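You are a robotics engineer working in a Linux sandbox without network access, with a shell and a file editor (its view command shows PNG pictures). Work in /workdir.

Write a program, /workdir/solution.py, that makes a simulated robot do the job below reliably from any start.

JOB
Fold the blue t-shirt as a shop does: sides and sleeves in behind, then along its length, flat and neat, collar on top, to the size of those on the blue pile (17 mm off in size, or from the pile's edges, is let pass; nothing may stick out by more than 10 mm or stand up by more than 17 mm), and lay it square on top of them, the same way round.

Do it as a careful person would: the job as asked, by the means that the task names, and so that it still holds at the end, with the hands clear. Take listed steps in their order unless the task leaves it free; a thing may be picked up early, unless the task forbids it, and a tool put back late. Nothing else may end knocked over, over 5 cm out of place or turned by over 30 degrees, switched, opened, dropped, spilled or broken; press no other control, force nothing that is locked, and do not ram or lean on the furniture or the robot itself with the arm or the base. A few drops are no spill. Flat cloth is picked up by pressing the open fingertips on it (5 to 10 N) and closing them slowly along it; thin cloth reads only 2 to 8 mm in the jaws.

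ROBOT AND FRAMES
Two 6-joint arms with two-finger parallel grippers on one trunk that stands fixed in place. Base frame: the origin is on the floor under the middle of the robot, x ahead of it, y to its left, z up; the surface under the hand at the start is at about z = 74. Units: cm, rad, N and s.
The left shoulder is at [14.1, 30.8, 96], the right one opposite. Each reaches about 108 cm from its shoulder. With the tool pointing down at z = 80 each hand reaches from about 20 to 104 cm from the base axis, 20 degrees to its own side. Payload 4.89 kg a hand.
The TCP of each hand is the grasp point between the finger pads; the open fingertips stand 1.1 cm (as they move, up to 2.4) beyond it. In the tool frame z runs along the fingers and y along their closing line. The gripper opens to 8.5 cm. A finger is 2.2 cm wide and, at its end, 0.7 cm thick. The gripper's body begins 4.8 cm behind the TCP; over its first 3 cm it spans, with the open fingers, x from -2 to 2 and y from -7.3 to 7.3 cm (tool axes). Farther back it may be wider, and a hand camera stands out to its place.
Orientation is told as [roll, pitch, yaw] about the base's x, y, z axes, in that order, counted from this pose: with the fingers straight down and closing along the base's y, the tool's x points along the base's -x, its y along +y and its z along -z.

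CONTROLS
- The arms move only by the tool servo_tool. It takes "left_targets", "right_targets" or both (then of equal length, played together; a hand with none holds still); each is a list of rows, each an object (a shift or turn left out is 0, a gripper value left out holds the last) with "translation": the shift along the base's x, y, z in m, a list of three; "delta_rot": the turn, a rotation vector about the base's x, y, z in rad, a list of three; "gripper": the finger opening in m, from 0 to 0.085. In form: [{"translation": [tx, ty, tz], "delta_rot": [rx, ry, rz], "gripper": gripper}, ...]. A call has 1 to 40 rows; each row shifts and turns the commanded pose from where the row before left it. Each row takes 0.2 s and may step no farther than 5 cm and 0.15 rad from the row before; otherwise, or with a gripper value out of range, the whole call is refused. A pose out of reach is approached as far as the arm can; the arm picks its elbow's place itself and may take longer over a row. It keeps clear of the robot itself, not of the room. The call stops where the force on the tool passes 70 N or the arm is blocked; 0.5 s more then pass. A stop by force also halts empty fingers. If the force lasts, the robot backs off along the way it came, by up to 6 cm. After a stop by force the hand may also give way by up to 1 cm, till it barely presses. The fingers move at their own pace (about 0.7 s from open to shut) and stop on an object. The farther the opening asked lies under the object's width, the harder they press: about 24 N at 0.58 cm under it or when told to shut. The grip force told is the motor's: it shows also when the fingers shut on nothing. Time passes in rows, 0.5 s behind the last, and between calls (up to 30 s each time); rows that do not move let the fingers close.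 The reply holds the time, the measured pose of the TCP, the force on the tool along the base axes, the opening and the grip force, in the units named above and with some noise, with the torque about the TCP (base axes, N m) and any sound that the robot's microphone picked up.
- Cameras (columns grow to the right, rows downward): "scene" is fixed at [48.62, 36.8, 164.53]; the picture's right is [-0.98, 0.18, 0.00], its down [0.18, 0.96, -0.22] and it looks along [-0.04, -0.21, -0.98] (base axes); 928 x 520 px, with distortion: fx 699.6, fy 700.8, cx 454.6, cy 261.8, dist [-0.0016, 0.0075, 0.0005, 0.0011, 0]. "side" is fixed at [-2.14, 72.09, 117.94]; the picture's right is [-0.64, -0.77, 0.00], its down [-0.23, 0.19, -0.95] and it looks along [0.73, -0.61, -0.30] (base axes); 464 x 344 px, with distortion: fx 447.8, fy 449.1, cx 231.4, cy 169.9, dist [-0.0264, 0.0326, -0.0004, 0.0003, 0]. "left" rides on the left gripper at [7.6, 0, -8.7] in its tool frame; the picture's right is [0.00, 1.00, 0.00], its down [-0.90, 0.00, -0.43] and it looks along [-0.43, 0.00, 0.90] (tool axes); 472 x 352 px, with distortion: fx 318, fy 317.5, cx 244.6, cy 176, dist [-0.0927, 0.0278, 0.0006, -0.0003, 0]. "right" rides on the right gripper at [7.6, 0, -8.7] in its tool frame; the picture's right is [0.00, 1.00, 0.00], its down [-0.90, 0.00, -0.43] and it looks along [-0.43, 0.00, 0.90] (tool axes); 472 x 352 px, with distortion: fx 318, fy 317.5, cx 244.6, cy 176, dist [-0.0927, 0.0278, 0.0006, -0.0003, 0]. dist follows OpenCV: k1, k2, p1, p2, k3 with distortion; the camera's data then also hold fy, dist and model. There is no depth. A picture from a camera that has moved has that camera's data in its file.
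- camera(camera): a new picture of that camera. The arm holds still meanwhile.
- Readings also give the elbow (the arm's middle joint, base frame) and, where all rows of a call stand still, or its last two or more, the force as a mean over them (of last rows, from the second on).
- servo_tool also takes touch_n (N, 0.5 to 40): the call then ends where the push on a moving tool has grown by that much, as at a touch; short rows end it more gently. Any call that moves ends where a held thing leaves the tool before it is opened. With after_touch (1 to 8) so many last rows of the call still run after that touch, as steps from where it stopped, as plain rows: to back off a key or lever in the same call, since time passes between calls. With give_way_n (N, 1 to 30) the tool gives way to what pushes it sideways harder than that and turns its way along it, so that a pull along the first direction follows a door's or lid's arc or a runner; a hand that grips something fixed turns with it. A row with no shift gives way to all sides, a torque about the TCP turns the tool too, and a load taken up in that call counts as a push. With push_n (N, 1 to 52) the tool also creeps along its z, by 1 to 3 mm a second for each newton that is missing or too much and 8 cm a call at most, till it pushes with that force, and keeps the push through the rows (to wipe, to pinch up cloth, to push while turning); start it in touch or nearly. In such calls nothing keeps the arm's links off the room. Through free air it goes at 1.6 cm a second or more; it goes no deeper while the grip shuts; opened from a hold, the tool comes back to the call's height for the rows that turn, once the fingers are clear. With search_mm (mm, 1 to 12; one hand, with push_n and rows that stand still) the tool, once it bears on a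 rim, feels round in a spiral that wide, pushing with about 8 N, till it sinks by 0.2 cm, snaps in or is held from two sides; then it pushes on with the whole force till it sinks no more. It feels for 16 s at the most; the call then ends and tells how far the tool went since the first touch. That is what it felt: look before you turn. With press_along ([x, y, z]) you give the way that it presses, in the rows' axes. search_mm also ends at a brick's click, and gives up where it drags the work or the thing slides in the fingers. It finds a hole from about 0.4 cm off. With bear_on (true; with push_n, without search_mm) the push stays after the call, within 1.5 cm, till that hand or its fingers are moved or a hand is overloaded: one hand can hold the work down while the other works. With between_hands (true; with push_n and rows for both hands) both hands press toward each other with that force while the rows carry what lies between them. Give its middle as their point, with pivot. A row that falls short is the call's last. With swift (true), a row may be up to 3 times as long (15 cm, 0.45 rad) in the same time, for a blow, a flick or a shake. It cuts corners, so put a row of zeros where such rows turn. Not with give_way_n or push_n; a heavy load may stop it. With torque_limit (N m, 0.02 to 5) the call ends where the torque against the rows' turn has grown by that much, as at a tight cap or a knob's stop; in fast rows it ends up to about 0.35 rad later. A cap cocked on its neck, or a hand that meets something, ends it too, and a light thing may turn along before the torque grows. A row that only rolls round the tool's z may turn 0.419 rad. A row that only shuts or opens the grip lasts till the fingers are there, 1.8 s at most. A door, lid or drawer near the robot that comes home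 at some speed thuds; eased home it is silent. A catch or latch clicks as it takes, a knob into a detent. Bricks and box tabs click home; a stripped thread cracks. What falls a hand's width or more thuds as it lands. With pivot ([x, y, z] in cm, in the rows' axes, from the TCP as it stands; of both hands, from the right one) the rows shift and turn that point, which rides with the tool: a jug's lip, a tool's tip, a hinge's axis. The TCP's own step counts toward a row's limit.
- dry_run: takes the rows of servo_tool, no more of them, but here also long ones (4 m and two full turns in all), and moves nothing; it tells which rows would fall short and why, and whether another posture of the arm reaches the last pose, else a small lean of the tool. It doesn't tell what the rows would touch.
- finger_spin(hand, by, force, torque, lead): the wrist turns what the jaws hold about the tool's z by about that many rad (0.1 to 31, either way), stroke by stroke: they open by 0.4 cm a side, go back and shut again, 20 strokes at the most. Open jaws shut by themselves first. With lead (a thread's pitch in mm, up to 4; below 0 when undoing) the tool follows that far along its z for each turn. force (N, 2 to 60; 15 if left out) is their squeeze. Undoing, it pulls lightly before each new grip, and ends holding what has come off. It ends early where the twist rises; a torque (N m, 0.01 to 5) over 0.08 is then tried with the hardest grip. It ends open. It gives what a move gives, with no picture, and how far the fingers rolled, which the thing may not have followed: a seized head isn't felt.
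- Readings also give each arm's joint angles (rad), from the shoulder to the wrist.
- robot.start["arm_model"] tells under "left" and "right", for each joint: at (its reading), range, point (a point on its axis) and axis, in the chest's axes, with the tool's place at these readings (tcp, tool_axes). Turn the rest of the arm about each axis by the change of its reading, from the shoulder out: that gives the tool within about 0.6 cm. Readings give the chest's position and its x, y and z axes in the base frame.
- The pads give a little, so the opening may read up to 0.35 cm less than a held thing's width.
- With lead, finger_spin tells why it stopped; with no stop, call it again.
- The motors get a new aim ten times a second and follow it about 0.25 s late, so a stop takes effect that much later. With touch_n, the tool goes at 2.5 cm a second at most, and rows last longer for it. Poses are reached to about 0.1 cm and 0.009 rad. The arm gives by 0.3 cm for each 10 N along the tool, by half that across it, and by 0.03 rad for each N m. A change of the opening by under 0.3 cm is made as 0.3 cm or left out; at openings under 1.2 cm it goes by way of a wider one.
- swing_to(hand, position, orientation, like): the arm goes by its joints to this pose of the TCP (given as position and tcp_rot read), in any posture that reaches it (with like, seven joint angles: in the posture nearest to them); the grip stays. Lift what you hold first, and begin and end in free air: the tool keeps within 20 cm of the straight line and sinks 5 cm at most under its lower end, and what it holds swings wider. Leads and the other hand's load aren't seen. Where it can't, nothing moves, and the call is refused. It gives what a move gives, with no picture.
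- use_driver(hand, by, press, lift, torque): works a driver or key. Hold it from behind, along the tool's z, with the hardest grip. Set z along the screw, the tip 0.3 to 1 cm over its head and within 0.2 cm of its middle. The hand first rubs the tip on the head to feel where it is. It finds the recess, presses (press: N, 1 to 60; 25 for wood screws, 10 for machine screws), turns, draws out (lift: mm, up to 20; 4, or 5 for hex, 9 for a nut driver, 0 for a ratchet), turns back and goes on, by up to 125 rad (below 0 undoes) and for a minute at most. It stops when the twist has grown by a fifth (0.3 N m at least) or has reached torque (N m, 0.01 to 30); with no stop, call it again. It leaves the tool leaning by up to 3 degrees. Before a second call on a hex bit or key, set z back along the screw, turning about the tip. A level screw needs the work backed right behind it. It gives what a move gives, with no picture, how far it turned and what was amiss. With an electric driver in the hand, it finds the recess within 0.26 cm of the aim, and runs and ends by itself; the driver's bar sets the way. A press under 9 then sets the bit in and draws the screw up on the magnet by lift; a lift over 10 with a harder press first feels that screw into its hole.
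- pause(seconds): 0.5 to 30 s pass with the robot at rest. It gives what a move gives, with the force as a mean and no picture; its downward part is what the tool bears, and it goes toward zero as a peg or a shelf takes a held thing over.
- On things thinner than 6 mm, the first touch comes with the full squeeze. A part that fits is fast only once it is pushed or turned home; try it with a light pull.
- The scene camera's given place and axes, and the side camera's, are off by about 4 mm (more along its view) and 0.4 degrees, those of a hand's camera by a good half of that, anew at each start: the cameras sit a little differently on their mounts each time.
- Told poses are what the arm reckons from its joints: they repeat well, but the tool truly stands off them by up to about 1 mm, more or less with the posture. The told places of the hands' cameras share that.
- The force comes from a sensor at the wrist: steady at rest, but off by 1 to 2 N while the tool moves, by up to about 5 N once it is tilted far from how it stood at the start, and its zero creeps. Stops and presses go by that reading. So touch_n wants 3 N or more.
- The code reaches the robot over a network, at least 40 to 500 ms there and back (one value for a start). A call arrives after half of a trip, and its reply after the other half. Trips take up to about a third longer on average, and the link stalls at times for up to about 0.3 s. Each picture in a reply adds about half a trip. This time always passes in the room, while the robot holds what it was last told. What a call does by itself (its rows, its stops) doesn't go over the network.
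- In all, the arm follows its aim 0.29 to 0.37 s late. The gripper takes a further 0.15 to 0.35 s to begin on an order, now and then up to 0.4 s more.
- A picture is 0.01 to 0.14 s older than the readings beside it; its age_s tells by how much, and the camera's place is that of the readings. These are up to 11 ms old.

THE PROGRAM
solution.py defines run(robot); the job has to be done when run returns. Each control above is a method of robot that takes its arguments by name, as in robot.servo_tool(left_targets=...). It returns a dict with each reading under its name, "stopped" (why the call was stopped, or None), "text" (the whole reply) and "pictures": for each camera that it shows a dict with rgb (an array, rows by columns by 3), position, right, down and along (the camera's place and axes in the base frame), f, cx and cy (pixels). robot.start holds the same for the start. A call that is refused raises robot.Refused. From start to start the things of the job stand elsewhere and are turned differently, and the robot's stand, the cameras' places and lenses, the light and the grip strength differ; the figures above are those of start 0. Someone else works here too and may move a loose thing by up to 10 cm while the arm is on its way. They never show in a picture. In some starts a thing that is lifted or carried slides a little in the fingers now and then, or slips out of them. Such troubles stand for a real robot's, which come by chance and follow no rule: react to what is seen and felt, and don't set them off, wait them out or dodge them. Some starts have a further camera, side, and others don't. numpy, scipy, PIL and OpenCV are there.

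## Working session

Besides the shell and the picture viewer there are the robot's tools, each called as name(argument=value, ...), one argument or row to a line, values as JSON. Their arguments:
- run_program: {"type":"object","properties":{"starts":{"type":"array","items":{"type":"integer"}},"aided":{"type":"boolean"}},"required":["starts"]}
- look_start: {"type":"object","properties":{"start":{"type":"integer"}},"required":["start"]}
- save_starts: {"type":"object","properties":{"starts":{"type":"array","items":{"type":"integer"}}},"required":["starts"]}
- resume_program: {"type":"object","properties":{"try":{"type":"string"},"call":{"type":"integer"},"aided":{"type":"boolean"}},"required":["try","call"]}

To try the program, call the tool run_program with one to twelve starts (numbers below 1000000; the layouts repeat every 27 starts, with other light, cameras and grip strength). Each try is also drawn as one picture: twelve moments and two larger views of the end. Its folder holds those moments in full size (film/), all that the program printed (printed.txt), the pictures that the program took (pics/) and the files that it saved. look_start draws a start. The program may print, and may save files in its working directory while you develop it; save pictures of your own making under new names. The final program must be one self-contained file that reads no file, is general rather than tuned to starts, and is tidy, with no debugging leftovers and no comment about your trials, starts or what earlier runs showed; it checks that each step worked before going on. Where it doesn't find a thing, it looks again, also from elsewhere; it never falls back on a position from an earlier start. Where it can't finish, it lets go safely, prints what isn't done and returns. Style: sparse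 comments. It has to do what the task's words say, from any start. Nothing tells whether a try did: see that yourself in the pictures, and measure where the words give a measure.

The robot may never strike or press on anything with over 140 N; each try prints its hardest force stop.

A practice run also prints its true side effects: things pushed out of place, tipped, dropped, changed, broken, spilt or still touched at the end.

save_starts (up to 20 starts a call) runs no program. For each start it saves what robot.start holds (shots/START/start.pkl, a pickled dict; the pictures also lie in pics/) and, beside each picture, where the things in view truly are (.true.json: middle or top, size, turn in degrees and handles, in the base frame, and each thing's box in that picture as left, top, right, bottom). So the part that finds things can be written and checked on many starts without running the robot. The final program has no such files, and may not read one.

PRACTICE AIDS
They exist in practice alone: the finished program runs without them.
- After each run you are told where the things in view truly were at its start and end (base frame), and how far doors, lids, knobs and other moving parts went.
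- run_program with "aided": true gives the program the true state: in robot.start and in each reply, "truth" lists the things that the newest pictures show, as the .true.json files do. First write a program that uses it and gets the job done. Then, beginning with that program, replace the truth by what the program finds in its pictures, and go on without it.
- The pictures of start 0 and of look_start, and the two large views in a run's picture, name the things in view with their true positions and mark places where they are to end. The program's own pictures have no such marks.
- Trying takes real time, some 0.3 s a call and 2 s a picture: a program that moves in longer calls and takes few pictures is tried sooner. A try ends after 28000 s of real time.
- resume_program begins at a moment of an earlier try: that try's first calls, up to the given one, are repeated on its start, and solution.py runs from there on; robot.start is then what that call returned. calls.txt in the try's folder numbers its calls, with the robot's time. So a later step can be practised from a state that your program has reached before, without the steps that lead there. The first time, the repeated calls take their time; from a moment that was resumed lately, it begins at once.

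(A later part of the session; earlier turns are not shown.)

```bash
cd /workdir/src; cat b_sight.py
```

```text
def project(pic, points):
    d = np.asarray(points, float) - pic["position"]
    depth = d @ np.asarray(pic["along"])
    x, y = (d @ np.asarray(pic[axis]) / np.maximum(depth, 1e-3) for axis in ("right", "down"))
    k1, k2, p1, p2, k3 = pic.get("dist", np.zeros(5))
    r2 = np.minimum(x * x + y * y, 1.5)
    radial = 1 + r2 * (k1 + r2 * (k2 + r2 * k3))
    u = pic["f"] * (x * radial + 2 * p1 * x * y + p2 * (r2 + 2 * x * x)) + pic["cx"]
    v = pic.get("fy", pic["f"]) * (y * radial + p1 * (r2 + 2 * y * y) + 2 * p2 * x * y) + pic["cy"]
    return np.where((depth > 1)[..., None], np.stack([u, v], -1), -1e4)


def camera_pose(eye, target, ahead=AHEAD):
    """The tool's pose that sets its camera at eye, looking at target, with ahead toward the fingers."""
    along = unit(target - eye)
    right = unit(cross(at(ahead, 0), along))
    R = Rot.from_matrix(np.column_stack([right, cross(along, right), along]) @ CAMERA_AXES.T).as_matrix()
    return eye - R @ CAMERA_AT, R


def finger_blocks(pose, opening):
    p, R = pose
    y, z = opening / 2 - 0.15, tip_length(opening) + 0.15
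    spans = (((-1.25, 1.25), (y, y + 1.2), (z - 4.3, z)), ((-1.2, 1.2), (y, y + 2.1), (z - 5.9, z - 2.2)),
             ((-1.7, 1.7), (y, y + 3.5), (z - 6.3, z - 4.1)))
    return [p + np.array(list(itertools.product(*span))) * [1, side, 1] @ R.T for span in spans for side in (-1, 1)]


def unhidden(pic, blocks):
    """The pixels of a picture that none of the blocks (corners of convex bodies) covers."""
    free = np.full(pic["rgb"].shape[:2], 255, np.uint8)
    for corners in blocks:
        pixels = project(pic, corners)
        if abs(pixels).max() < 9000:
            cv2.fillConvexPoly(free, cv2.convexHull(pixels.astype(np.int32)), 0)
    return free


class Plan:
    """A picture redrawn as seen from straight above, on a level plane; rows run along x, columns along y."""

    def __init__(self, pic, free, middle, z, plain=None, half=45.0, cell=0.2):
        self.eye, self.z, self.cell = np.asarray(pic["position"], float), z, cell
        self.origin = np.asarray(middle[:2], float) - half
        n = int(2 * half / cell)
        self.xy = self.origin + cell * np.stack(np.mgrid[:n, :n], -1)
        u, v = project(pic, np.dstack([self.xy, np.full((n, n), z)])).astype(np.float32).transpose(2, 0, 1)
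        self.rgb = cv2.remap(pic["rgb"], u, v, cv2.INTER_LINEAR, borderMode=cv2.BORDER_REPLICATE)
        self.seen = cv2.remap(free, u, v, cv2.INTER_LINEAR) > 250
        r, g, b = cv2.GaussianBlur(self.rgb.astype(np.float32), (0, 0), 0.7).transpose(2, 0, 1) + 6
        self.grey = (r + g + b) / 3
        blueness = (b - r) / (b + r)
        if plain is None or half > 20:
            plain = np.median(blueness[self.seen & (self.grey >= np.percentile(self.grey[self.seen], 65))])
        self.plain = plain
        blueness -= plain
        self.motif = self.seen & (blueness < -0.22) & (self.grey > 50)
        blue = ndi.binary_opening(self.seen & (blueness > 0.27), iterations=2)
        around_motif = ndi.binary_dilation(self.motif, iterations=round(0.9 / cell))
        self.cloth = ndi.binary_fill_holes(blue | around_motif & ndi.binary_closing(blue, iterations=round(5 / cell)))

    def patches(self, least=90.0):
        labels, n = ndi.label(self.cloth)
        areas = np.bincount(labels.ravel()) * self.cell ** 2
        return [Patch(self, labels == i) for i in range(1, n + 1) if areas[i] > least]

    def sample(self, field, xy):
        index = (np.asarray(xy, float) - self.origin) / self.cell
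        return ndi.map_coordinates(field.astype(np.float32), np.moveaxis(index, -1, 0), order=1, mode="nearest")

    def near_edge(self):
        """(certainty, x) of the table's edge on the robot's side: a step from dark floor to light top."""
        grey = np.log(self.grey)
        usable = self.seen & ~ndi.binary_dilation(self.cloth, iterations=round(3 / self.cell))
        usable = usable[4:] & usable[:-4]
        step = np.where(usable, np.clip(grey[4:] - grey[:-4], -0.3, 0.3), 0).sum(1)
        step = ndi.uniform_filter1d(step / np.maximum(usable.sum(1), 40 / self.cell), 3)
        x = self.xy[2:-2, 0, 0]
        row = np.where((x > 17.5) & (x < 70), step, 0).argmax()
        return step[row], x[row]


class Patch:
    """One patch of cloth in a plan."""

    def __init__(self, plan, mask):
        self.plan, self.mask = plan, mask
        self.area = mask.sum() * plan.cell ** 2
        self.middle = plan.xy[mask].mean(0)
        line = max(cv2.findContours(mask.astype(np.uint8), cv2.RETR_EXTERNAL, cv2.CHAIN_APPROX_NONE)[0], key=len)
        self.outline = (plan.origin + plan.cell * line[:, 0, ::-1]).astype(np.float32)
        rim = ndi.binary_dilation(mask, iterations=3)
        self.whole = plan.seen[rim].all() and not (rim[[0, -1]].any() or rim[:, [0, -1]].any())
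        motif = plan.motif & mask
        self.motif = plan.xy[motif].mean(0) if motif.sum() * plan.cell ** 2 > 8 else None
        self.squareness = self.area / np.prod(cv2.minAreaRect(self.outline)[1])

    def tips(self):
        return cv2.approxPolyDP(cv2.convexHull(self.outline), 0.4, True)[:, 0].astype(float)

    def ends(self):
        d = norm(self.outline[:, None] - self.outline[None])
        return self.outline[list(np.unravel_index(d.argmax(), d.shape))].astype(float)

    def inward(self, tip, reach=4.0):
        inside = self.plan.xy[self.mask]
        return unit(inside[norm(inside - tip) < reach].mean(0) - tip)

    def extent(self, box, axis, sign, places):
        """How far the patch goes from the box's middle along +-u (axis 0) or +-v (1), at places on the other axis."""
        q = box.local(self.outline)
        near = abs(q[:, 1 - axis] - np.asarray(places, float)[..., None]) < 0.25
        return np.where(near, sign * q[:, axis], -50).max(-1) + self.plan.cell / 2

    def squared(self, box, rows):
        """The box moved and turned to lie midway between the patch's sides at these rows."""
        for _ in range(2):
            left, right = self.extent(box, 0, 1, rows), self.extent(box, 0, -1, rows)
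            slope, shift = np.polyfit(rows, (left - right) / 2, 1)
            box = Box(box.place(shift, 0), box.along + slope * box.across, np.median(left + right))
        return box

    def box(self, toward):
        """The rectangle of a folded shirt whose collar lies about toward that way."""
        middle, size, angle = cv2.minAreaRect(self.outline)
        turns = max(range(4), key=lambda k: heading(np.radians(angle + 90 * k)) @ toward)
        box = self.squared(Box(middle, heading(np.radians(angle + 90 * turns))), np.linspace(-0.36, 0.3, 20) * size[turns % 2])
        columns = np.linspace(-0.4, 0.4, 40) * box.width
        low, high = np.median(self.extent(box, 1, -1, columns)), self.extent(box, 1, 1, columns).max()
        return Box(box.place(0, (high - low) / 2), box.along, box.width, high + low)

    def hems(self):
        """(fit, box) of the patch's ends as wide as a hem, the squarest first; the box's middle is the hem's middle."""
        u, v = np.meshgrid(np.arange(-22, 22, 0.5), np.arange(-4, 19, 0.5))
        found = []
        for a, b in itertools.permutations(self.tips(), 2):
            box = Box((a + b) / 2, perp(b - a), norm(b - a))
            if 22 < box.width < 34 and box.local(self.middle)[1] > 7 and box.local(self.outline)[:, 1].min() > -6:
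                cloth = self.plan.sample(self.mask, box.place(u[..., None], v[..., None])) > 0.5
                model = (v > 0) & (abs(u) < box.width / 2 + 0.05 * v)
                found.append(((cloth & model).sum() / (cloth | model).sum(), box))
        found.sort(key=lambda option: -option[0])
        return [(fit, box) for i, (fit, box) in enumerate(found) if all(box.along @ b.along < 0.8 for _, b in found[:i])]

    def corner(self, box, side):
        """The patch's corner at that end of the hem."""
        q = box.local(self.outline)
        return self.outline[np.where(q[:, 1] < 8, side * q[:, 0] - q[:, 1], -99).argmax()].astype(float)

    def spread(self, hem):
        """The box of a spread shirt, with its middle on the hem and its whole length."""
        box = self.squared(hem, np.linspace(2, 21, 20))
        low = np.median(self.extent(box, 1, -1, np.linspace(-11, 11, 23)))
        return Box(box.place(0, -low), box.along, box.width, box.local(self.outline)[:, 1].max() + low)


def crossing(first, second):
    """Where the sight lines to the motif in two patches meet."""
    eyes = [patch.plan.eye for patch in (first, second)]
    rays = [at(patch.motif, patch.plan.z) - eye for patch, eye in zip((first, second), eyes)]
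    share = np.linalg.lstsq(np.column_stack([rays[0], -rays[1]]), eyes[1] - eyes[0], rcond=None)[0]
    return eyes[0] + share[0] * rays[0]
```

```bash
cd /workdir/src; sed -n 1,340p c_job.py
```

```text
SHIRT_LENGTH = 42.5
HEM_WIDTH = 30.8
BODY_WIDTH = 32.2
SIDE_ALLOWANCE = -0.55
LENGTH_ALLOWANCE = 1.6
LENGTH_FOLD = dict(bite=4.0, opening=5.2, scoop=0.15, wipe=2.2, land=2.2)
DRAG = dict(bite=3.5, opening=5.5, tilt=0.5, offset=0.2, height=6.2, lag=1.6, lean=0.3, turn=0.13)
DRIFT = 0.35
UNWIND = 0.3


def stances(across, twists=(0.0,)):
    """(cost, R) for tools that close about along across, upright or leant about that line."""
    for twist, lean, half in itertools.product(twists, np.arange(-4, 5), (0, np.pi)):
        yaw = wrap(bearing(across) - np.pi / 2 + twist + half)
        yield abs(twist) + 0.25 * abs(lean) + 0.08 * abs(yaw), spin(UP, yaw) @ DOWN @ spin([0, 1, 0], 0.16 * lean)


def pinch_job(xy, inward, opening, level=0.0):
    """Ways that pinch the cloth at xy, that far above the table, and lift it."""
    job = []
    for cost, R in stances(inward, (0, 0.3, -0.3, 0.6, -0.6, 0.9, -0.9, 1.25, -1.25, 1.57)):
        poses = footing(xy, R, opening), footing(xy, R), footing(xy, R)
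        job.append((cost, [(p + (level + lift) * UP, R) for (p, _), lift in zip(poses, (0, 0, 7))]))
    return job


def fold_job(edge, inward, beyond, drift, land, bite, opening, scoop, wipe):
    """Ways that pinch the cloth's edge, take it over a crease that far in and stroke it down."""
    grip, arm = edge + bite * inward, beyond - bite
    axis = cross(at(inward, 0), -UP)
    job = []
    for (cost, upright), last in itertools.product(stances(inward, (0, 0.25, -0.25, 0.5, -0.5)), (0.5, 0.2, -0.1)):
        closing = upright[:2, 1] * np.sign(upright[:2, 1] @ inward)
        R = spin(cross(at(closing, 0), UP), scoop) @ upright
        floor = TABLE + 1.1 * abs(upright[2, 0])
        way = [footing(grip - (opening / 2 - 1.5 * scoop) * closing, R, opening), footing(grip - 0.15 * closing, R)]
        for s in np.linspace(0, 1, 7)[1:]:
            cos = np.cos(np.pi * s)
            xy = grip + arm * (1 - cos * (0.75 + 0.25 * abs(cos))) * inward + min(2 * s, 1) * drift
            way.append(tip_pose(at(xy, floor + 0.8 * arm * np.sin(np.pi * s) + land * s), spin(axis, s * (last + scoop)) @ R))
        R = spin(axis, min(last, 0)) @ upright
        way += [tip_pose(at(xy + d * inward, floor + z), R) for d, z in ((0, wipe), (bite + 1.5, wipe), (bite + 2.5, 6))]
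        job.append((cost + 2 * (0.5 - last), way))
    return job


def widths(patch, shirt, rows):
    return patch.extent(shirt, 0, 1, rows) + patch.extent(shirt, 0, -1, rows)


def lies_flat(patch, shirt, slack):
    """Tells whether the shirt lies on its front with its full width, its shoulders and its sleeves out."""
    missing = BODY_WIDTH - widths(patch, shirt, np.arange(2, 21))
    shoulders = patch.extent(shirt, 1, 1, [-12, -7.5, -4, 4, 7.5, 12]) / SHIRT_LENGTH
    sleeves = [patch.extent(shirt, 0, side, np.arange(26, 34)).max() for side in (1, -1)]
    log("flat?", missing[::3], shirt.length, shoulders, np.array(sleeves), patch.area)  #D
    return (patch.motif is None and abs(shirt.along[0]) > 0.96
            and abs(missing).mean() < 0.55 + slack and abs(missing).max() < 1.1 + slack
            and min(sleeves) > 0.4 * SHIRT_LENGTH and (shoulders > [0.85, 0.89, 0.94, 0.94, 0.89, 0.85]).all())


def loose_corners(patch, trail):
    """Two corners of a shirt that was laid down trailing that way, at the end that hung free."""
    tips = patch.tips()
    for angles in ((0.8, -0.8), (0, 1.75)) if trail is not None else ():
        corners = [tips[(tips @ heading(bearing(trail) + angle)).argmax()] for angle in angles]
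        if norm(corners[0] - corners[1]) > 20:
            return corners
    return patch.ends()


class Folder:
    def __init__(self, robot):
        self.rig = Rig(robot)
        self.edge = self.pile = self.spot = self.seen_at = self.trail = None
        self.plain = {}
        self.misses = 0

    # Looking

    def plan(self, hand, middle, z, hide_pile=True, pic=None, **size):
        rig = self.rig
        pic = pic or rig.picture(hand)
        blocks = finger_blocks(rig.pose(hand), rig.opening(hand))
        if hide_pile and self.pile:
            blocks.append(np.array([at(xy, h) for xy in self.pile.corners(1.2) for h in (TABLE, self.pile.top)]))
        plan = Plan(pic, unhidden(pic, blocks), middle, z, self.plain.get(hand), **size)
        self.plain[hand] = plan.plain
        return plan

    def viewpoint(self, hand, target, height, ahead=AHEAD):
        """(how far it stands back, pose) of the nearest view from above that the hand can take."""
        home = unit(self.rig.arm[hand].base[:2] - target)
        for back in sorted(np.arange(-20, 70, 2.0), key=abs):
            p, R = camera_pose(at(target + back * home, TABLE + height), at(target + 0.12 * height * ahead, TABLE), ahead)
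            if all(self.rig.balls(hand, (p + d * at(-home, 1), R)) is not None for d in (-1, 1)):
                return abs(back), (p, R)
        return np.inf, self.rig.home(hand)

    def look(self, target, height, z, ahead=AHEAD, **options):
        """Looks down on a place with one hand while the other keeps out of the way."""
        views = {hand: self.viewpoint(hand, target, height, ahead) for hand in HANDS}
        hand = min(HANDS, key=lambda h: views[h][0] - 0.1 * SIDE[h] * (target[1] + 12))
        self.rig.travel({hand: views[hand][1], OTHER[hand]: self.rig.home(OTHER[hand], target[1])}, grip=OPEN)
        return self.plan(hand, target, z, **options)

    def find(self, guess, height, z, what="shirt", **options):
        """The patch of cloth nearest to guess, looked at again from elsewhere till all of it shows."""
        for rise, shift in ((0, (0, 0)), (4, (0, 0)), (10, (4, -6)), (16, (-4, 8))):
            patches = self.look(guess + shift, min(height + rise, 72), z, **options).patches()
            if patches:
                patch = min(patches, key=lambda p: norm(p.middle - guess))
                if patch.whole:
                    return patch
                guess = patch.middle
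        if not patches:
            raise Trouble(f"the {what} is not to be seen")
        return patch

    def shirt(self, height=62.0, z=0.4):
        patch = self.find(self.seen_at, height, TABLE + z)
        self.seen_at = patch.middle
        return patch

    def survey(self):
        """Finds the table's near edge, the pile and the loose shirt, and picks the spot to work on."""
        things, edges = [], []
        for out, left, right in ((0, 50, -10), (34, 50, -10), (22, 85, 20), (22, 5, -60)):
            x = max(38.0, self.edge + out) if self.edge else 38.0 + out / 2
            places = {"left": np.array([x, left]), "right": np.array([x, right])}
            self.rig.travel({hand: self.viewpoint(hand, places[hand], 62.0)[1] for hand in HANDS}, grip=OPEN)
            for hand in HANDS:
                pic = self.rig.picture(hand)
                edges.append(self.plan(hand, places[hand] + [12, 0], TABLE, pic=pic, half=48, cell=0.4).near_edge())
                things += self.plan(hand, places[hand] + [12, 0], TABLE + 4, pic=pic, half=56, cell=0.3).patches()
            log("survey", np.array(edges), [(np.round(t.middle).tolist(), int(t.area), bool(t.whole), t.motif is not None, round(float(t.squareness), 2)) for t in things])  #D
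            if max(edges)[0] > 0.1:
                self.edge = max(edges)[1]
                self.rig.wall = self.edge + FREE_DEPTH
            pile = max((t for t in things if t.motif is not None), key=lambda t: t.squareness + t.whole, default=None)
            loose = [t for t in things if pile and norm(t.middle - pile.middle) > 17]
            if self.edge and loose:
                self.seen_at = max(loose, key=lambda t: t.area).middle
                self.measure_pile(pile.middle)
                y = min(0.0, self.pile.corners()[:, 1].min() - 29)
                clear_of_arms = 18 + np.sqrt(max(29 ** 2 - max(30 - abs(y), 0) ** 2, 16 ** 2))
                self.spot = np.array([max(np.clip(46, self.edge + 2.5, self.edge + 9), clear_of_arms), y])
                log("edge, spot", self.edge, self.spot)  #D
                return
        raise Trouble("the table, the pile and the shirt were not all found")

    def measure_pile(self, guess):
        """Measures the pile's top shirt; its height comes from two views of its motif."""
        def view(target, height, z, **options):
            patch = self.find(target, height, z, "pile", hide_pile=False, **options)
            if patch.motif is None:
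                raise Trouble("the pile's top shirt doesn't show")
            return patch

        if self.pile is None:
            aside = self.look(guess + [0, -16], 50.0, TABLE + 5, hide_pile=False).patches()
            above = view(guess, 50.0, TABLE + 5)
            aside = [p for p in aside if p.motif is not None and norm(p.motif - above.motif) < 6]
            if not aside:
                raise Trouble("the pile's height can't be told")
            top = crossing(above, aside[0])[2] + 0.7
            box = above.box(above.middle - above.motif)
        else:
            top, box = self.pile.top, self.pile
        for _ in range(3):
            patch = view(box.middle, top - TABLE + 34, top - 1.7, ahead=box.along if box.along[0] > 0 else -box.along)
            before, box = box, patch.box(patch.middle - patch.motif)
            if norm(box.middle - before.middle) < 3:
                break
        box.top = top
        self.pile = box
        self.rig.pile = Box(box.middle, box.along, box.width + 1.5, box.length + 1.5, top)
        log("pile", box.middle, np.degrees(bearing(box.along)), box.width, box.length, top, box.local(patch.motif))  #D

    def unmoved(self, patch, hand, xy):
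        """Tells whether the cloth under the hand still lies as it did in patch."""
        plan = self.plan(hand, xy, patch.plan.z, half=10)
        near = plan.seen & (norm(plan.xy - xy) < 5.5)
        changed = (plan.cloth != (patch.plan.sample(patch.mask, plan.xy) > 0.5))[near]
        log("changed", float(changed.mean()) if changed.size else None, changed.size)  #D
        return changed.sum() <= 0.3 * changed.size

    # Handling

    def press(self, ways, opening, patch, push):
        """Sets the open fingertips on the first pose of each way; gives the rows that bring the push to that force.

        Gives None if the cloth no longer lies as it did in patch."""
        rig = self.rig
        others = {OTHER[h]: rig.park(h, way) for h, way in ways.items()}
        rig.travel({**others, **{h: (way[0][0] + 6 * UP, way[0][1]) for h, way in ways.items()}}, grip=opening)
        hand, way = next(iter(ways.items()))
        if patch and not self.unmoved(patch, hand, way[1][0][:2]):
            return self.press(ways, opening, None, push) if norm(self.shirt().middle - patch.middle) < 1.2 else None
        zero = {h: rig.push(h) for h in ways}
        rig.move({h: [(way[0][0] + d * UP, way[0][1]) for d in (1.0, 0.12)] for h, way in ways.items()}, speed=2.5)
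        return {h: [nudge(np.clip(0.035 * (rig.push(h) - zero[h] - push), -0.25, 0.8) * UP)] for h in ways}

    def grasp(self, ways, opening, patch=None, push=6.5, least=0.08):
        """Presses the open fingertips on the first pose of each way and shuts them on the way to the second."""
        rows = self.press(ways, opening, patch, push)
        if rows is None:
            return False
        openings = np.linspace(opening, 0, 6)
        for h, ((p, R), (q, _), *_) in ways.items():
            tips = np.linspace(p + tip_length(opening) * R[:, 2], q + tip_length(0) * R[:, 2], 6)
            shifts = np.diff(tips - tip_length(openings)[:, None] * R[:, 2], axis=0)
            rows[h] += [*(nudge(d, gripper=w / 100) for d, w in zip(shifts, openings[1:])), nudge(0)]
        self.rig.servo(rows)
        if all(self.rig.holds(h, least) for h in ways):
            return True
        self.let_go(ways, opening)
        return False

    def let_go(self, hands, opening=4.0):
        poses = {h: self.rig.pose(h) for h in hands}
        self.rig.move({h: [(p + d * UP, R) for d in (0.1, 0.2, 0.3, 0.4, 6)] for h, (p, R) in poses.items()}, grip=opening)

    def set_down(self):
        """Lowers what the hands still hold, drawing it out along the table, and lets it go."""
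        rig = self.rig
        poses = {h: rig.pose(h) for h in HANDS if rig.opening(h) < 2.5}
        self.trail = None
        if poses:
            x, _, z = np.mean([p for p, _ in poses.values()], 0)
            drop = max(z - self.pile.top - 4, 0)
            sweep = np.clip(x + 0.8 * drop * np.sign(self.spot[0] + 21 - x), self.spot[0], max(x, self.spot[0] + 36)) - x
            rig.move({h: [rig.reaching(h, p + [sweep if drop else 0, 0, -drop], R)] for h, (p, R) in poses.items()})
            self.let_go(poses)

    def carry(self, ways, speed, **options):
        """Moves hands that hold cloth and checks that they still do."""
        arrived = self.rig.move(ways, speed, **options)
        if not all(map(self.rig.holds, ways)) or not (arrived or "touch_n" in options):
            self.set_down()
            raise Trouble("the shirt slipped from the fingers or the arm was stopped")

    def release(self, ways, opening=3.0):
        """Opens the fingers and goes on through the last three poses of each way."""
        self.rig.move({h: [self.rig.pose(h)] * 3 + way[-3:] for h, way in ways.items()}, speed=1.5, grip=opening)

    def stroke(self, ways, patch, opening, speed):
        """Makes a fold; tells whether the cloth was there to be pinched."""
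        if not self.grasp(ways, opening, patch):
            return False
        self.carry({h: way[2:-3] for h, way in ways.items()}, speed)
        self.release(ways)
        return True

    def slide(self, box, path, turn=0.0, thick=3.0):
        """Presses on cloth with open fingers and slides it, turning it by turn, with its middle along path."""
        rig = self.rig
        shares = np.cumsum(norm(np.diff([box.middle, *path], axis=0)) + 0.1)
        shares /= shares[-1]
        best = np.inf, None, None
        for hand, back, side, start in itertools.product(HANDS, (0, 3, 6), (0, 1), np.arange(-6, 7) * np.pi / 6):
            whole = turn - side * 2 * np.pi * np.sign(turn)
            over = UNWIND * np.clip(whole / 0.6, -1, 1)
            yaw = rig.arm[hand].swing(at(path[-1], 0), DOWN) + start - whole
            cost = 0.1 * back + 0.4 * abs(whole) + 0.03 * abs(start - whole / 2) - 0.004 * SIDE[hand] * path[-1][1]
            way = []
            for xy, turned in zip([box.middle, *path, path[-1]], [0, *(whole + over) * shares, whole]):
                p = at(xy - back * heading(bearing(box.along) + turned), TABLE + 2.2)
                if cost >= best[0] or abs(yaw + turned - rig.arm[hand].swing(p, DOWN)) > 2.8:
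                    break
                p, R = rig.reaching(hand, p, spin(UP, yaw + turned) @ DOWN)
                if rig.balls(hand, (p, R)) is None:
                    break
                cost += np.arccos(min(-R[2, 2], 1)) / len(path) + 4 * abs(R[2, 1])
                way.append((p, R))
            if len(way) == len(path) + 2 and cost < best[0] and rig.spares_other(hand, way):
                best = cost, hand, way
        _, hand, way = best
        if way is None:
            raise Trouble("the shirt can't be slid to its place")
        log("slide", hand, best[0], box.middle, np.array(path[-1]), turn)  #D
        p, R = way[0]
        rig.travel({hand: (at(p, TABLE + thick + 2), R), OTHER[hand]: rig.park(hand, way)}, grip=OPEN)
        rig.move({hand: [(at(p, TABLE + 0.5), R)]}, speed=0.4, touch_n=3)
        z = rig.pose(hand)[0][2]
        rig.move({hand: [(at(q, z), S) for q, S in way[1:-1] + way[-2:]]}, speed=3.0, push_n=4.0, press_along=[0, 0, -1])
        p, R = rig.pose(hand)
        rig.move({hand: [(p + 9 * UP, R)]})
        self.seen_at = np.array(path[-1])

    # Spreading

    def hang_and_lay(self, way, by_hem):
        """Lifts the shirt with both hands, draws it taut and lays it down with a sweep along way * x."""
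        rig = self.rig
        held = {h: rig.pose(h) for h in HANDS}
        line = (held["left"][0] - held["right"][0])[:2]
        yaws = {h: np.clip(wrap(yaw_of(R) + np.pi / 2 - bearing(line)), -2.2, 2.2) for h, (_, R) in held.items()}
        near, y = self.spot
        length, widest = (SHIRT_LENGTH - 3.5, HEM_WIDTH + 0.4) if by_hem else (SHIRT_LENGTH - 4.5, 48)
        end = near + (2 if way < 0 else length + 4)
        begin, top = end - way * (length + 9), TABLE + length + 5
        dip = by_hem and way < 0

        def both(x, z, span, lean=0.0):
            keys = {}
            for h in HANDS:
                for back in np.arange(0, 30):
                    p = np.array([x + back * np.sign(60 - x), y + SIDE[h] * span / 2, z])
                    keys[h] = rig.reaching(h, p, pointing([lean, 0, -1], yaws[h]))
                    if rig.balls(h, keys[h]) is not None:
                        break
            if abs(keys["left"][0][0] - keys["right"][0][0]) > 0.5:
                return both(max((key[0][0] for key in keys.values()), key=lambda k: abs(k - x)), z, span, lean)
            return keys

        def follow(*keys, speed=4.4, **options):
            self.carry({h: [key[h] for key in keys] for h in HANDS}, speed, **options)

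        x = np.clip(near + 18 if dip else begin, 50, 78)
        follow({h: rig.reaching(h, p + 14 * UP, R) for h, (p, R) in held.items()}, both(x, top, norm(line)), speed=4.8)
        follow({h: (at([p[0], y + SIDE[h] * widest / 2], p[2]), R) for h in HANDS for p, R in [rig.pose(h)]}, speed=0.35, touch_n=3.5)
        span = norm(rig.pose("left")[0] - rig.pose("right")[0]) - 0.8
        log("span", span, way, by_hem)  #D
        keys = [both(x + 4, top - 5, span), both(begin - 2, top - 25, span, -0.1)] if dip else []
        follow(*keys, both(begin, top, span), both(begin + way * 4, top - 5, span),
               both(begin + way * (0.55 * length + 4), top - 5 - length / 2, span, -way * 0.2),
               both(end - way * 4, TABLE + 5, span, -way * 0.5), both(end, TABLE + 3, span, -way * 0.5))
        if by_hem:
            keys = [both(end + way * d, TABLE + z, span) for d, z in ((-1.2, 3.2), (3, 3.2), (4, 9))]
            self.release({h: [key[h] for key in keys] for h in HANDS})
        else:
            rig.servo({h: [nudge(0, gripper=0.035), nudge(0), nudge(0)] for h in HANDS})
            rig.move({h: [key] for h, key in both(end + way * 3, TABLE + 9, span, -way * 0.5).items()})
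        self.trail = -way * AHEAD

    def lay_by(self, patch, spots, by_hem=False):
```

```bash
cd /workdir/src; sed -n 340,660p c_job.py
```

```text
    def lay_by(self, patch, spots, by_hem=False):
        """Lays the shirt anew by two spots (place, way inward), front down if that shows; tells whether it did."""
        deeper = 0.9 * (self.misses % 4)
        ways = self.rig.choose([pinch_job(xy + deeper * inward, inward, 4.0) for xy, inward in spots])
        if ways is None:
            self.shove(patch)
            return False
        if not self.grasp(ways, 4.0, patch):
            self.misses += 1
            return False
        self.misses = 0
        left, right = (ways[h][1][0][:2] for h in HANDS)
        body_ahead = perp(left - right) @ (patch.middle - right) < 0
        self.seen_at = self.spot + [SHIRT_LENGTH / 2, 0]
        self.hang_and_lay(-1 if by_hem and body_ahead == (patch.motif is None) else 1, by_hem)
        return True

    def shove(self, patch):
        """Slides the shirt toward the middle of the spot."""
        way = self.spot + [SHIRT_LENGTH / 2, 0] - patch.middle
        self.slide(Box(patch.middle, AHEAD), [patch.middle + unit(way) * np.clip(norm(way), 7, 22)], thick=8)

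    def stretch(self, patch, shirt):
        """Presses on both sides where the body is narrowest and draws them apart, which opens a pleat."""
        low, high = (widths(patch, shirt, np.arange(v, v + 9)).mean() for v in (3, 12))
        rows = np.array([7.0, 16.0]) + 5 * (high < low - 0.2)
        pull = np.clip(BODY_WIDTH - min(low, high), 0, 5) / 2 + 0.7
        jobs = []
        for side in (1, -1):
            a, b = (shirt.place(side * (patch.extent(shirt, 0, side, v) - 0.5), v) for v in rows)
            jobs.append([(cost, [footing((a + b) / 2 + d * side * shirt.across, R, OPEN) for d in (0, pull)])
                         for cost, R in stances(b - a)])
        ways = self.rig.choose(jobs)
        moves = ways and self.press(ways, OPEN, patch, 6.0)
        log("stretch", low, high, pull, bool(moves))  #D
        if moves:
            for h, ((p, _), (q, _)) in ways.items():
                moves[h] += [nudge((q - p) / 4)] * 4 + [nudge(0), nudge(UP), nudge(4 * UP)]
            self.rig.servo(moves)

    def spread(self, afresh):
        """Lays the shirt out flat on its front; gives its patch and box."""
        by_hem, stretched = 0, False
        for attempt in range(18):
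            patch = self.shirt(50.0, 0.8) if attempt == 0 else self.shirt(64.0)
            hems = patch.hems() if patch.area > 0.35 * SHIRT_LENGTH ** 2 else []
            fit, hem = max(hems, key=lambda option: option[0] - 0.01 * abs(option[1].width - HEM_WIDTH), default=(0, None))
            shirt = patch.spread(hem) if fit > 0.85 else None
            log("spread", attempt, patch.area, np.array([e[0] for e in hems[:3]]), fit, patch.motif, patch.outline[:, 0].min() - self.edge)  #D
            placed = norm(patch.middle - self.spot - [SHIRT_LENGTH / 2, 0]) < 9 and (attempt > 0 or not afresh)
            if shirt and placed and lies_flat(patch, shirt, 0.3 * stretched + 0.15 * max(attempt - 5, 0)):
                return patch, shirt
            stretched = bool(shirt) and not stretched and 26 < shirt.width < BODY_WIDTH - 0.4
            try:
                if patch.outline[:, 0].min() < self.edge + 0.4:
                    self.shove(patch)
                    stretched = False
                elif stretched:
                    self.stretch(patch, shirt)
                elif fit > 0.8 and by_hem < (3 if fit > 0.92 else 1):
                    spots = [(patch.corner(hem, side) - 1.9 * side * hem.across, hem.along) for side in (1, -1)]
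                    by_hem += self.lay_by(patch, spots, True)
                elif self.lay_by(patch, [(tip + 0.7 * patch.inward(tip), patch.inward(tip)) for tip in loose_corners(patch, self.trail)]):
                    by_hem = 0
            except Trouble as trouble:
                log("trouble", str(trouble))  #D
                self.set_down()
                by_hem = 0
        raise Trouble("the shirt could not be spread")

    # Folding

    def fold_side(self, patch, shirt, side, creases, wipe):
        """Folds one side with its sleeve in, over a crease that far from the middle at the hem and at the sleeve."""
        sleeve = np.arange(33, 36.1, 0.5)
        rows = np.array([2.0, sleeve[patch.extent(shirt, 0, side, sleeve).argmax()] - 1.4])

        def other_edges():
            return np.append(patch.extent(shirt, 0, -side, rows), patch.extent(shirt, 1, -1, -side * 5))

        for attempt in range(5):
            beyond = patch.extent(shirt, 0, side, rows) - creases
            log("beyond", side, beyond)  #D
            if beyond.max() < 3:
                return patch
            grip = dict(bite=1.8 + 0.4 * attempt, opening=2.8 + 0.7 * attempt, scoop=0.1, wipe=wipe, land=1.3)
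            ways = self.rig.choose([
                fold_job(shirt.place(side * (crease + b), v), -side * shirt.across, b, way * DRIFT * shirt.along, **grip)
                for v, crease, b, way in zip(rows, creases, beyond, (-1, 1)) if b >= 3])
            if ways is None:
                raise Trouble("the hands can't reach the shirt's side")
            before = other_edges()
            self.stroke(ways, patch, grip["opening"], 3.0)
            self.seen_at = shirt.place(0, SHIRT_LENGTH / 2)
            patch = self.shirt(58.0)
            log("kept", other_edges() - before)  #D
            if abs(other_edges() - before).max() > 2.5:
                raise Trouble("the shirt didn't stay in its place while it was folded")
        raise Trouble("a side of the shirt could not be folded in")

    def fold_sides(self, patch, shirt):
        """Folds the left side in, then the right one parallel to it; gives the patch and box of the strip."""
        half = self.pile.width / 2 + SIDE_ALLOWANCE
        patch = self.fold_side(patch, shirt, 1, half + np.array([0.0, 0.5]), wipe=1.35)
        rows = np.linspace(0.07, 0.82, 30) * SHIRT_LENGTH
        slope, shift = np.polyfit(rows, patch.extent(shirt, 0, 1, rows) - half + 0.1, 1)
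        log("first crease", slope, shift)  #D
        shirt = Box(shirt.place(shift, 0), shirt.along + slope * shirt.across)
        patch = self.fold_side(patch, shirt, -1, half - np.array([0.2, 0.2]), wipe=1.9)
        return patch, patch.box(shirt.along)

    def fold_length(self, patch, strip):
        """Folds the collar's half over the hem's."""
        for _ in range(5):
            log("strip", strip.middle, np.degrees(bearing(strip.along)), strip.width, strip.length)  #D
            crease = strip.length / 2 - self.pile.length - LENGTH_ALLOWANCE
            jobs = []
            for side in (1, -1):
                u = side * (min(patch.extent(strip, 0, side, strip.length / 2 - 6), strip.width / 2) - 1.8)
                v = patch.extent(strip, 1, 1, u)
                jobs.append(fold_job(strip.place(u, v), -strip.along, v - crease, side * DRIFT * strip.across, **LENGTH_FOLD))
            ways = self.rig.choose(jobs)
            if ways is None:
                self.shove(patch)
            elif self.stroke(ways, patch, LENGTH_FOLD["opening"], 4.0):
                self.seen_at = strip.place(0, crease - self.pile.length / 2)
                return self.folded()
            patch = self.shirt(58.0)
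            strip = patch.box(strip.along)
        raise Trouble("the shirt could not be folded along its length")

    def folded(self, slack=0.0):
        """Looks at the folded shirt and checks its size and shape; gives its patch and box."""
        patch = self.shirt(42.0, 1.4)
        if patch.motif is None:
            raise Trouble("the folded shirt doesn't show its front")
        box = patch.box(patch.middle - patch.motif)
        beyond = (abs(box.local(patch.outline)) - [box.width / 2, box.length / 2]).max()
        log("package", box.middle, np.degrees(bearing(box.along)), box.width, box.length, box.local(patch.motif), patch.squareness, beyond)  #D
        if max(abs(box.width - self.pile.width), abs(box.length - self.pile.length)) > 1.6 + slack or beyond > 1.5 + slack:
            raise Trouble("the folded shirt isn't of the pile's size and shape")
        return patch, box

    # Stacking

    def drag_job(self, box):
        """Ways that pinch the middle of the edge that faces the pile and draw the shirt onto the pile."""
        pile, bite, opening, height = self.goal(), DRAG["bite"], DRAG["opening"], DRAG["height"]
        grip = box.place(box.width / 2 - bite, DRAG["offset"])
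        end = pile.place(box.width / 2 - bite + DRAG["lag"], DRAG["offset"])
        there = unit(end - grip)
        tips = [at(grip + 0.5 * there, TABLE + 4), at(grip + 3.5 * there, pile.top + 2.3),
                at(grip + (3.5 + 0.8 * height) * there, pile.top + height), at(end - 0.55 * height * there, pile.top + height),
                at(end - 0.15 * height * there, pile.top + 0.9 + 0.35 * height), at(end, pile.top + 1.6)]
        job = []
        for tilt, side, lean in itertools.product(np.arange(0.2, 0.65, 0.1), (1, -1), np.arange(-3, 4) * 0.16):
            R, S = (pointing(at(lean * b.along - np.tan(t) * b.across, -1), bearing(b.across) + side * np.pi / 2)
                    for b, t in ((box, tilt), (pile, min(tilt, 0.35))))
            way = [footing(grip + (opening / 2 * np.cos(tilt) - 0.5) * box.across, R, opening), footing(grip + 0.3 * box.across, R)]
            roll = spin(at(pile.across, 0), -DRAG["lean"])
            way += [tip_pose(tip, T) for tip, T in zip(tips, (R, roll @ R, roll @ R, roll @ S, roll @ S, S))]
            way += [(way[-1][0] + at(d * pile.across, z), S) for d, z in ((-0.45, 0.25), (-0.4, 0.4), (1.5, 6))]
            job.append((abs(tilt - DRAG["tilt"]) + abs(lean) + 0.02 * abs(yaw_of(R)), way))
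        return job

    def goal(self):
        """Where the shirt is aimed: on the pile, turned against the turn that it takes while it is drawn."""
        return Box(self.pile.middle, heading(bearing(self.pile.along) - DRAG["turn"]), top=self.pile.top)

    def stage(self, box):
        """How far to the right of the pile's middle the shirt must lie for a hand to draw it onto the pile."""
        goal = self.goal()
        for reach in (self.pile.width + box.width) / 2 + np.arange(7, 14, 0.5):
            places = [Box(goal.place(d - reach, 0), goal.along, box.width, box.length) for d in (-0.8, 0.8)]
            if all(self.rig.choose([self.drag_job(place)]) for place in places):
                return reach
        raise Trouble("there is no room to draw the shirt onto the pile")

    def line_up(self, patch, box):
        """Turns the folded shirt the pile's way round and slides it beside the pile; gives its patch, box and the way on."""
        for _ in range(6):
            goal, reach = self.goal(), self.stage(box)
            u, v = goal.local(box.middle)
            turn = wrap(bearing(goal.along) - bearing(box.along))
            log("off stage", u + reach, v, turn, reach)  #D
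            if abs(v) < 1.2 and abs(turn) < 0.05 and abs(u + reach) < 3:
                ways = self.rig.choose([self.drag_job(box)])
                if ways:
                    return patch, box, ways
            angle = np.arctan2(v, -u)
            first = np.sign(angle) * max(abs(angle) - np.arccos(min(reach / np.hypot(u, v), 1)), 0)
            path = [goal.place(-reach * np.cos(a), reach * np.sin(a)) for a in np.linspace(first, 0, 1 + int(abs(first) / 0.2 + 0.8))]
            there = path[0] - box.middle
            if abs(turn) > 0.6:
                path, there = [], unit(there) * np.clip(norm(there) - 5, 0, 16)
            self.slide(box, [*np.linspace(box.middle, box.middle + there, 6)[1:], *path[1:]], turn)
            if path:
                self.measure_pile(goal.middle)
            patch, box = self.folded(0.6)
        raise Trouble("the folded shirt could not be lined up with the pile")

    def smooth(self, box, u, v, by):
        """Presses lightly on the folded shirt that lies on box, at that place, and strokes it by that much."""
        rig = self.rig
        ways = rig.choose([[(cost, [tip_pose(at(box.place(u, v), box.top + z), R, OPEN) for z in (5.2, 1.3)])
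                            for cost, R in stances(box.along)]])
        for hand, way in (ways or {}).items():
            rig.travel({hand: way[0], OTHER[hand]: rig.park(hand, way)}, grip=OPEN)
            rig.move({hand: way[1:]}, speed=0.3, touch_n=3)
            log("touch at", rig.pose(hand)[0][2] - tip_length(OPEN) - box.top, rig.push(hand))  #D
            rig.servo({hand: [nudge(at(by, 0) / 3)] * 3 + [nudge(UP), nudge(4 * UP)]})

    def pat(self, side, beyond=0.0, depth=1.0):
        """Pats one side of the shirt flush with the pile, at its fold and at its shoulder."""
        rig, pile = self.rig, self.pile
        out, on = at(side * pile.across, 0), at(pile.along, 0)
        flush = at(pile.place(side * (pile.width / 2 + 1.4 - beyond), -4.5), pile.top)
        tips = [flush + d * out + v * on + z * UP for d, v, z in ((4, 0, 5.5), (0, 0, 2), (0, 7.7, 2), (4, 7.7, 2))]
        ways = rig.choose([[(cost, [tip_pose(tip, R, OPEN) for tip in tips])
                            for cost, R in stances(pile.along) if R[2, 2] < -0.99]])
        log("pat", side, beyond, depth, bool(ways))  #D
        for hand, way in (ways or {}).items():
            rig.travel({hand: way[0], OTHER[hand]: rig.park(hand, way)}, grip=OPEN)
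            pat = [d * out for d in (-2, -1.2, -0.8, 0, 0, 4)]
            steps = [-(5.5 + depth) / 2 * UP] * 2 + [0 * UP] + pat + [3.85 * on] * 2 + [0 * UP] + pat + [4 * UP] * 2
            rig.servo({hand: [nudge(step) for step in steps]})

    def neaten(self, motif):
        pile = self.pile
        self.smooth(pile, 5.5, -3.2, 1.3 * pile.across)
        self.smooth(pile, -6.2, -4.0, -1.0 * pile.across)
        self.pat(1)
        self.pat(-1)

    def stack(self, patch, box):
        """Draws the folded shirt onto the pile by a pinch through both its halves and neatens it there."""
        for least in (0.55, 0.5, 0.45, 0.3):
            patch, box, ways = self.line_up(patch, box)
            if self.grasp(ways, DRAG["opening"], patch, push=5.0, least=least):
                break
            patch, box = self.folded(1.0)
            self.smooth(box, 5.5, -3.0, 1.2 * box.across)
            patch, box = self.folded(0.6)
        else:
            raise Trouble("the folded shirt could not be pinched")
        try:
            self.carry({h: way[2:-3] for h, way in ways.items()}, 2.5)
            self.release(ways, 3.5)
            motif = box.local(patch.motif)
            if self.overhang(motif) > 3.2:
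                raise Trouble("the shirt didn't land on the pile")
            self.neaten(motif)
            if self.overhang(motif) > 2.4:
                raise Trouble("the shirt doesn't lie square on the pile")
        except Trouble:
            self.take_off()
            raise

    def overhang(self, motif):
        """How far the shirt, whose motif lay at that place of its box, is off the pile's edges."""
        pile = self.pile
        patch = self.find(pile.middle, pile.top - TABLE + 36, pile.top + 1.6, hide_pile=False, ahead=pile.along)
        beyond = (abs(pile.local(patch.outline)) - [pile.width / 2, pile.length / 2]).max()
        box = patch.box(pile.along)  #D
        log("on pile", pile.local(box.middle), np.degrees(wrap(bearing(box.along) - bearing(pile.along))), box.width, box.length, patch.motif is not None and pile.local(patch.motif) - motif, beyond, pile.local(patch.outline).min(0), pile.local(patch.outline).max(0))  #D
        return np.inf if patch.motif is None else max(beyond, *abs(pile.local(patch.motif) - motif))

    def take_off(self):
        """Draws the shirt off the pile to the free part of the table."""
        pile = self.pile
        for attempt in range(3):
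            beside = [p for p in self.look(pile.place(-14, 0), 54.0, TABLE + 1).patches(40) if norm(p.middle - pile.middle) < 38]
            if beside:
                patch = max(beside, key=lambda p: p.area)
                tip = patch.outline[norm(patch.outline - pile.middle).argmax()]
                job = pinch_job(tip + (2 + attempt) * patch.inward(tip), patch.inward(tip), 5.0)
            else:
                job = pinch_job(pile.place(4 + attempt - pile.width / 2, 0), pile.across, 5.0, pile.top - TABLE + 0.6)
            ways = self.rig.choose([job])
            log("take off", bool(beside), bool(ways))  #D
            if ways and self.grasp(ways, 5.0):
                (hand, way), = ways.items()
                self.seen_at = pile.middle + 55 * unit(self.spot + [12, -15] - pile.middle)
                self.carry({hand: [way[2], self.rig.reaching(hand, at(self.seen_at, pile.top + 8), way[2][1])]}, 3.5)
                self.set_down()
                return self.measure_pile(pile.middle)
        raise Trouble("the shirt lies askew on the pile and can't be taken off")

    def work(self):
        self.survey()
        for attempt in range(4):
            try:
                patch, shirt = self.spread(afresh=attempt > 0)
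                return self.stack(*self.fold_length(*self.fold_sides(patch, shirt)))
            except Trouble as trouble:
                log("again:", str(trouble))  #D
                self.set_down()
                if attempt == 3:
                    raise


def run(robot):
    folder = Folder(robot)
    try:
        folder.work()
    except Trouble as trouble:
        folder.set_down()
        print("Not done:", trouble)
    folder.rig.travel({hand: folder.rig.home(hand) for hand in HANDS})
```

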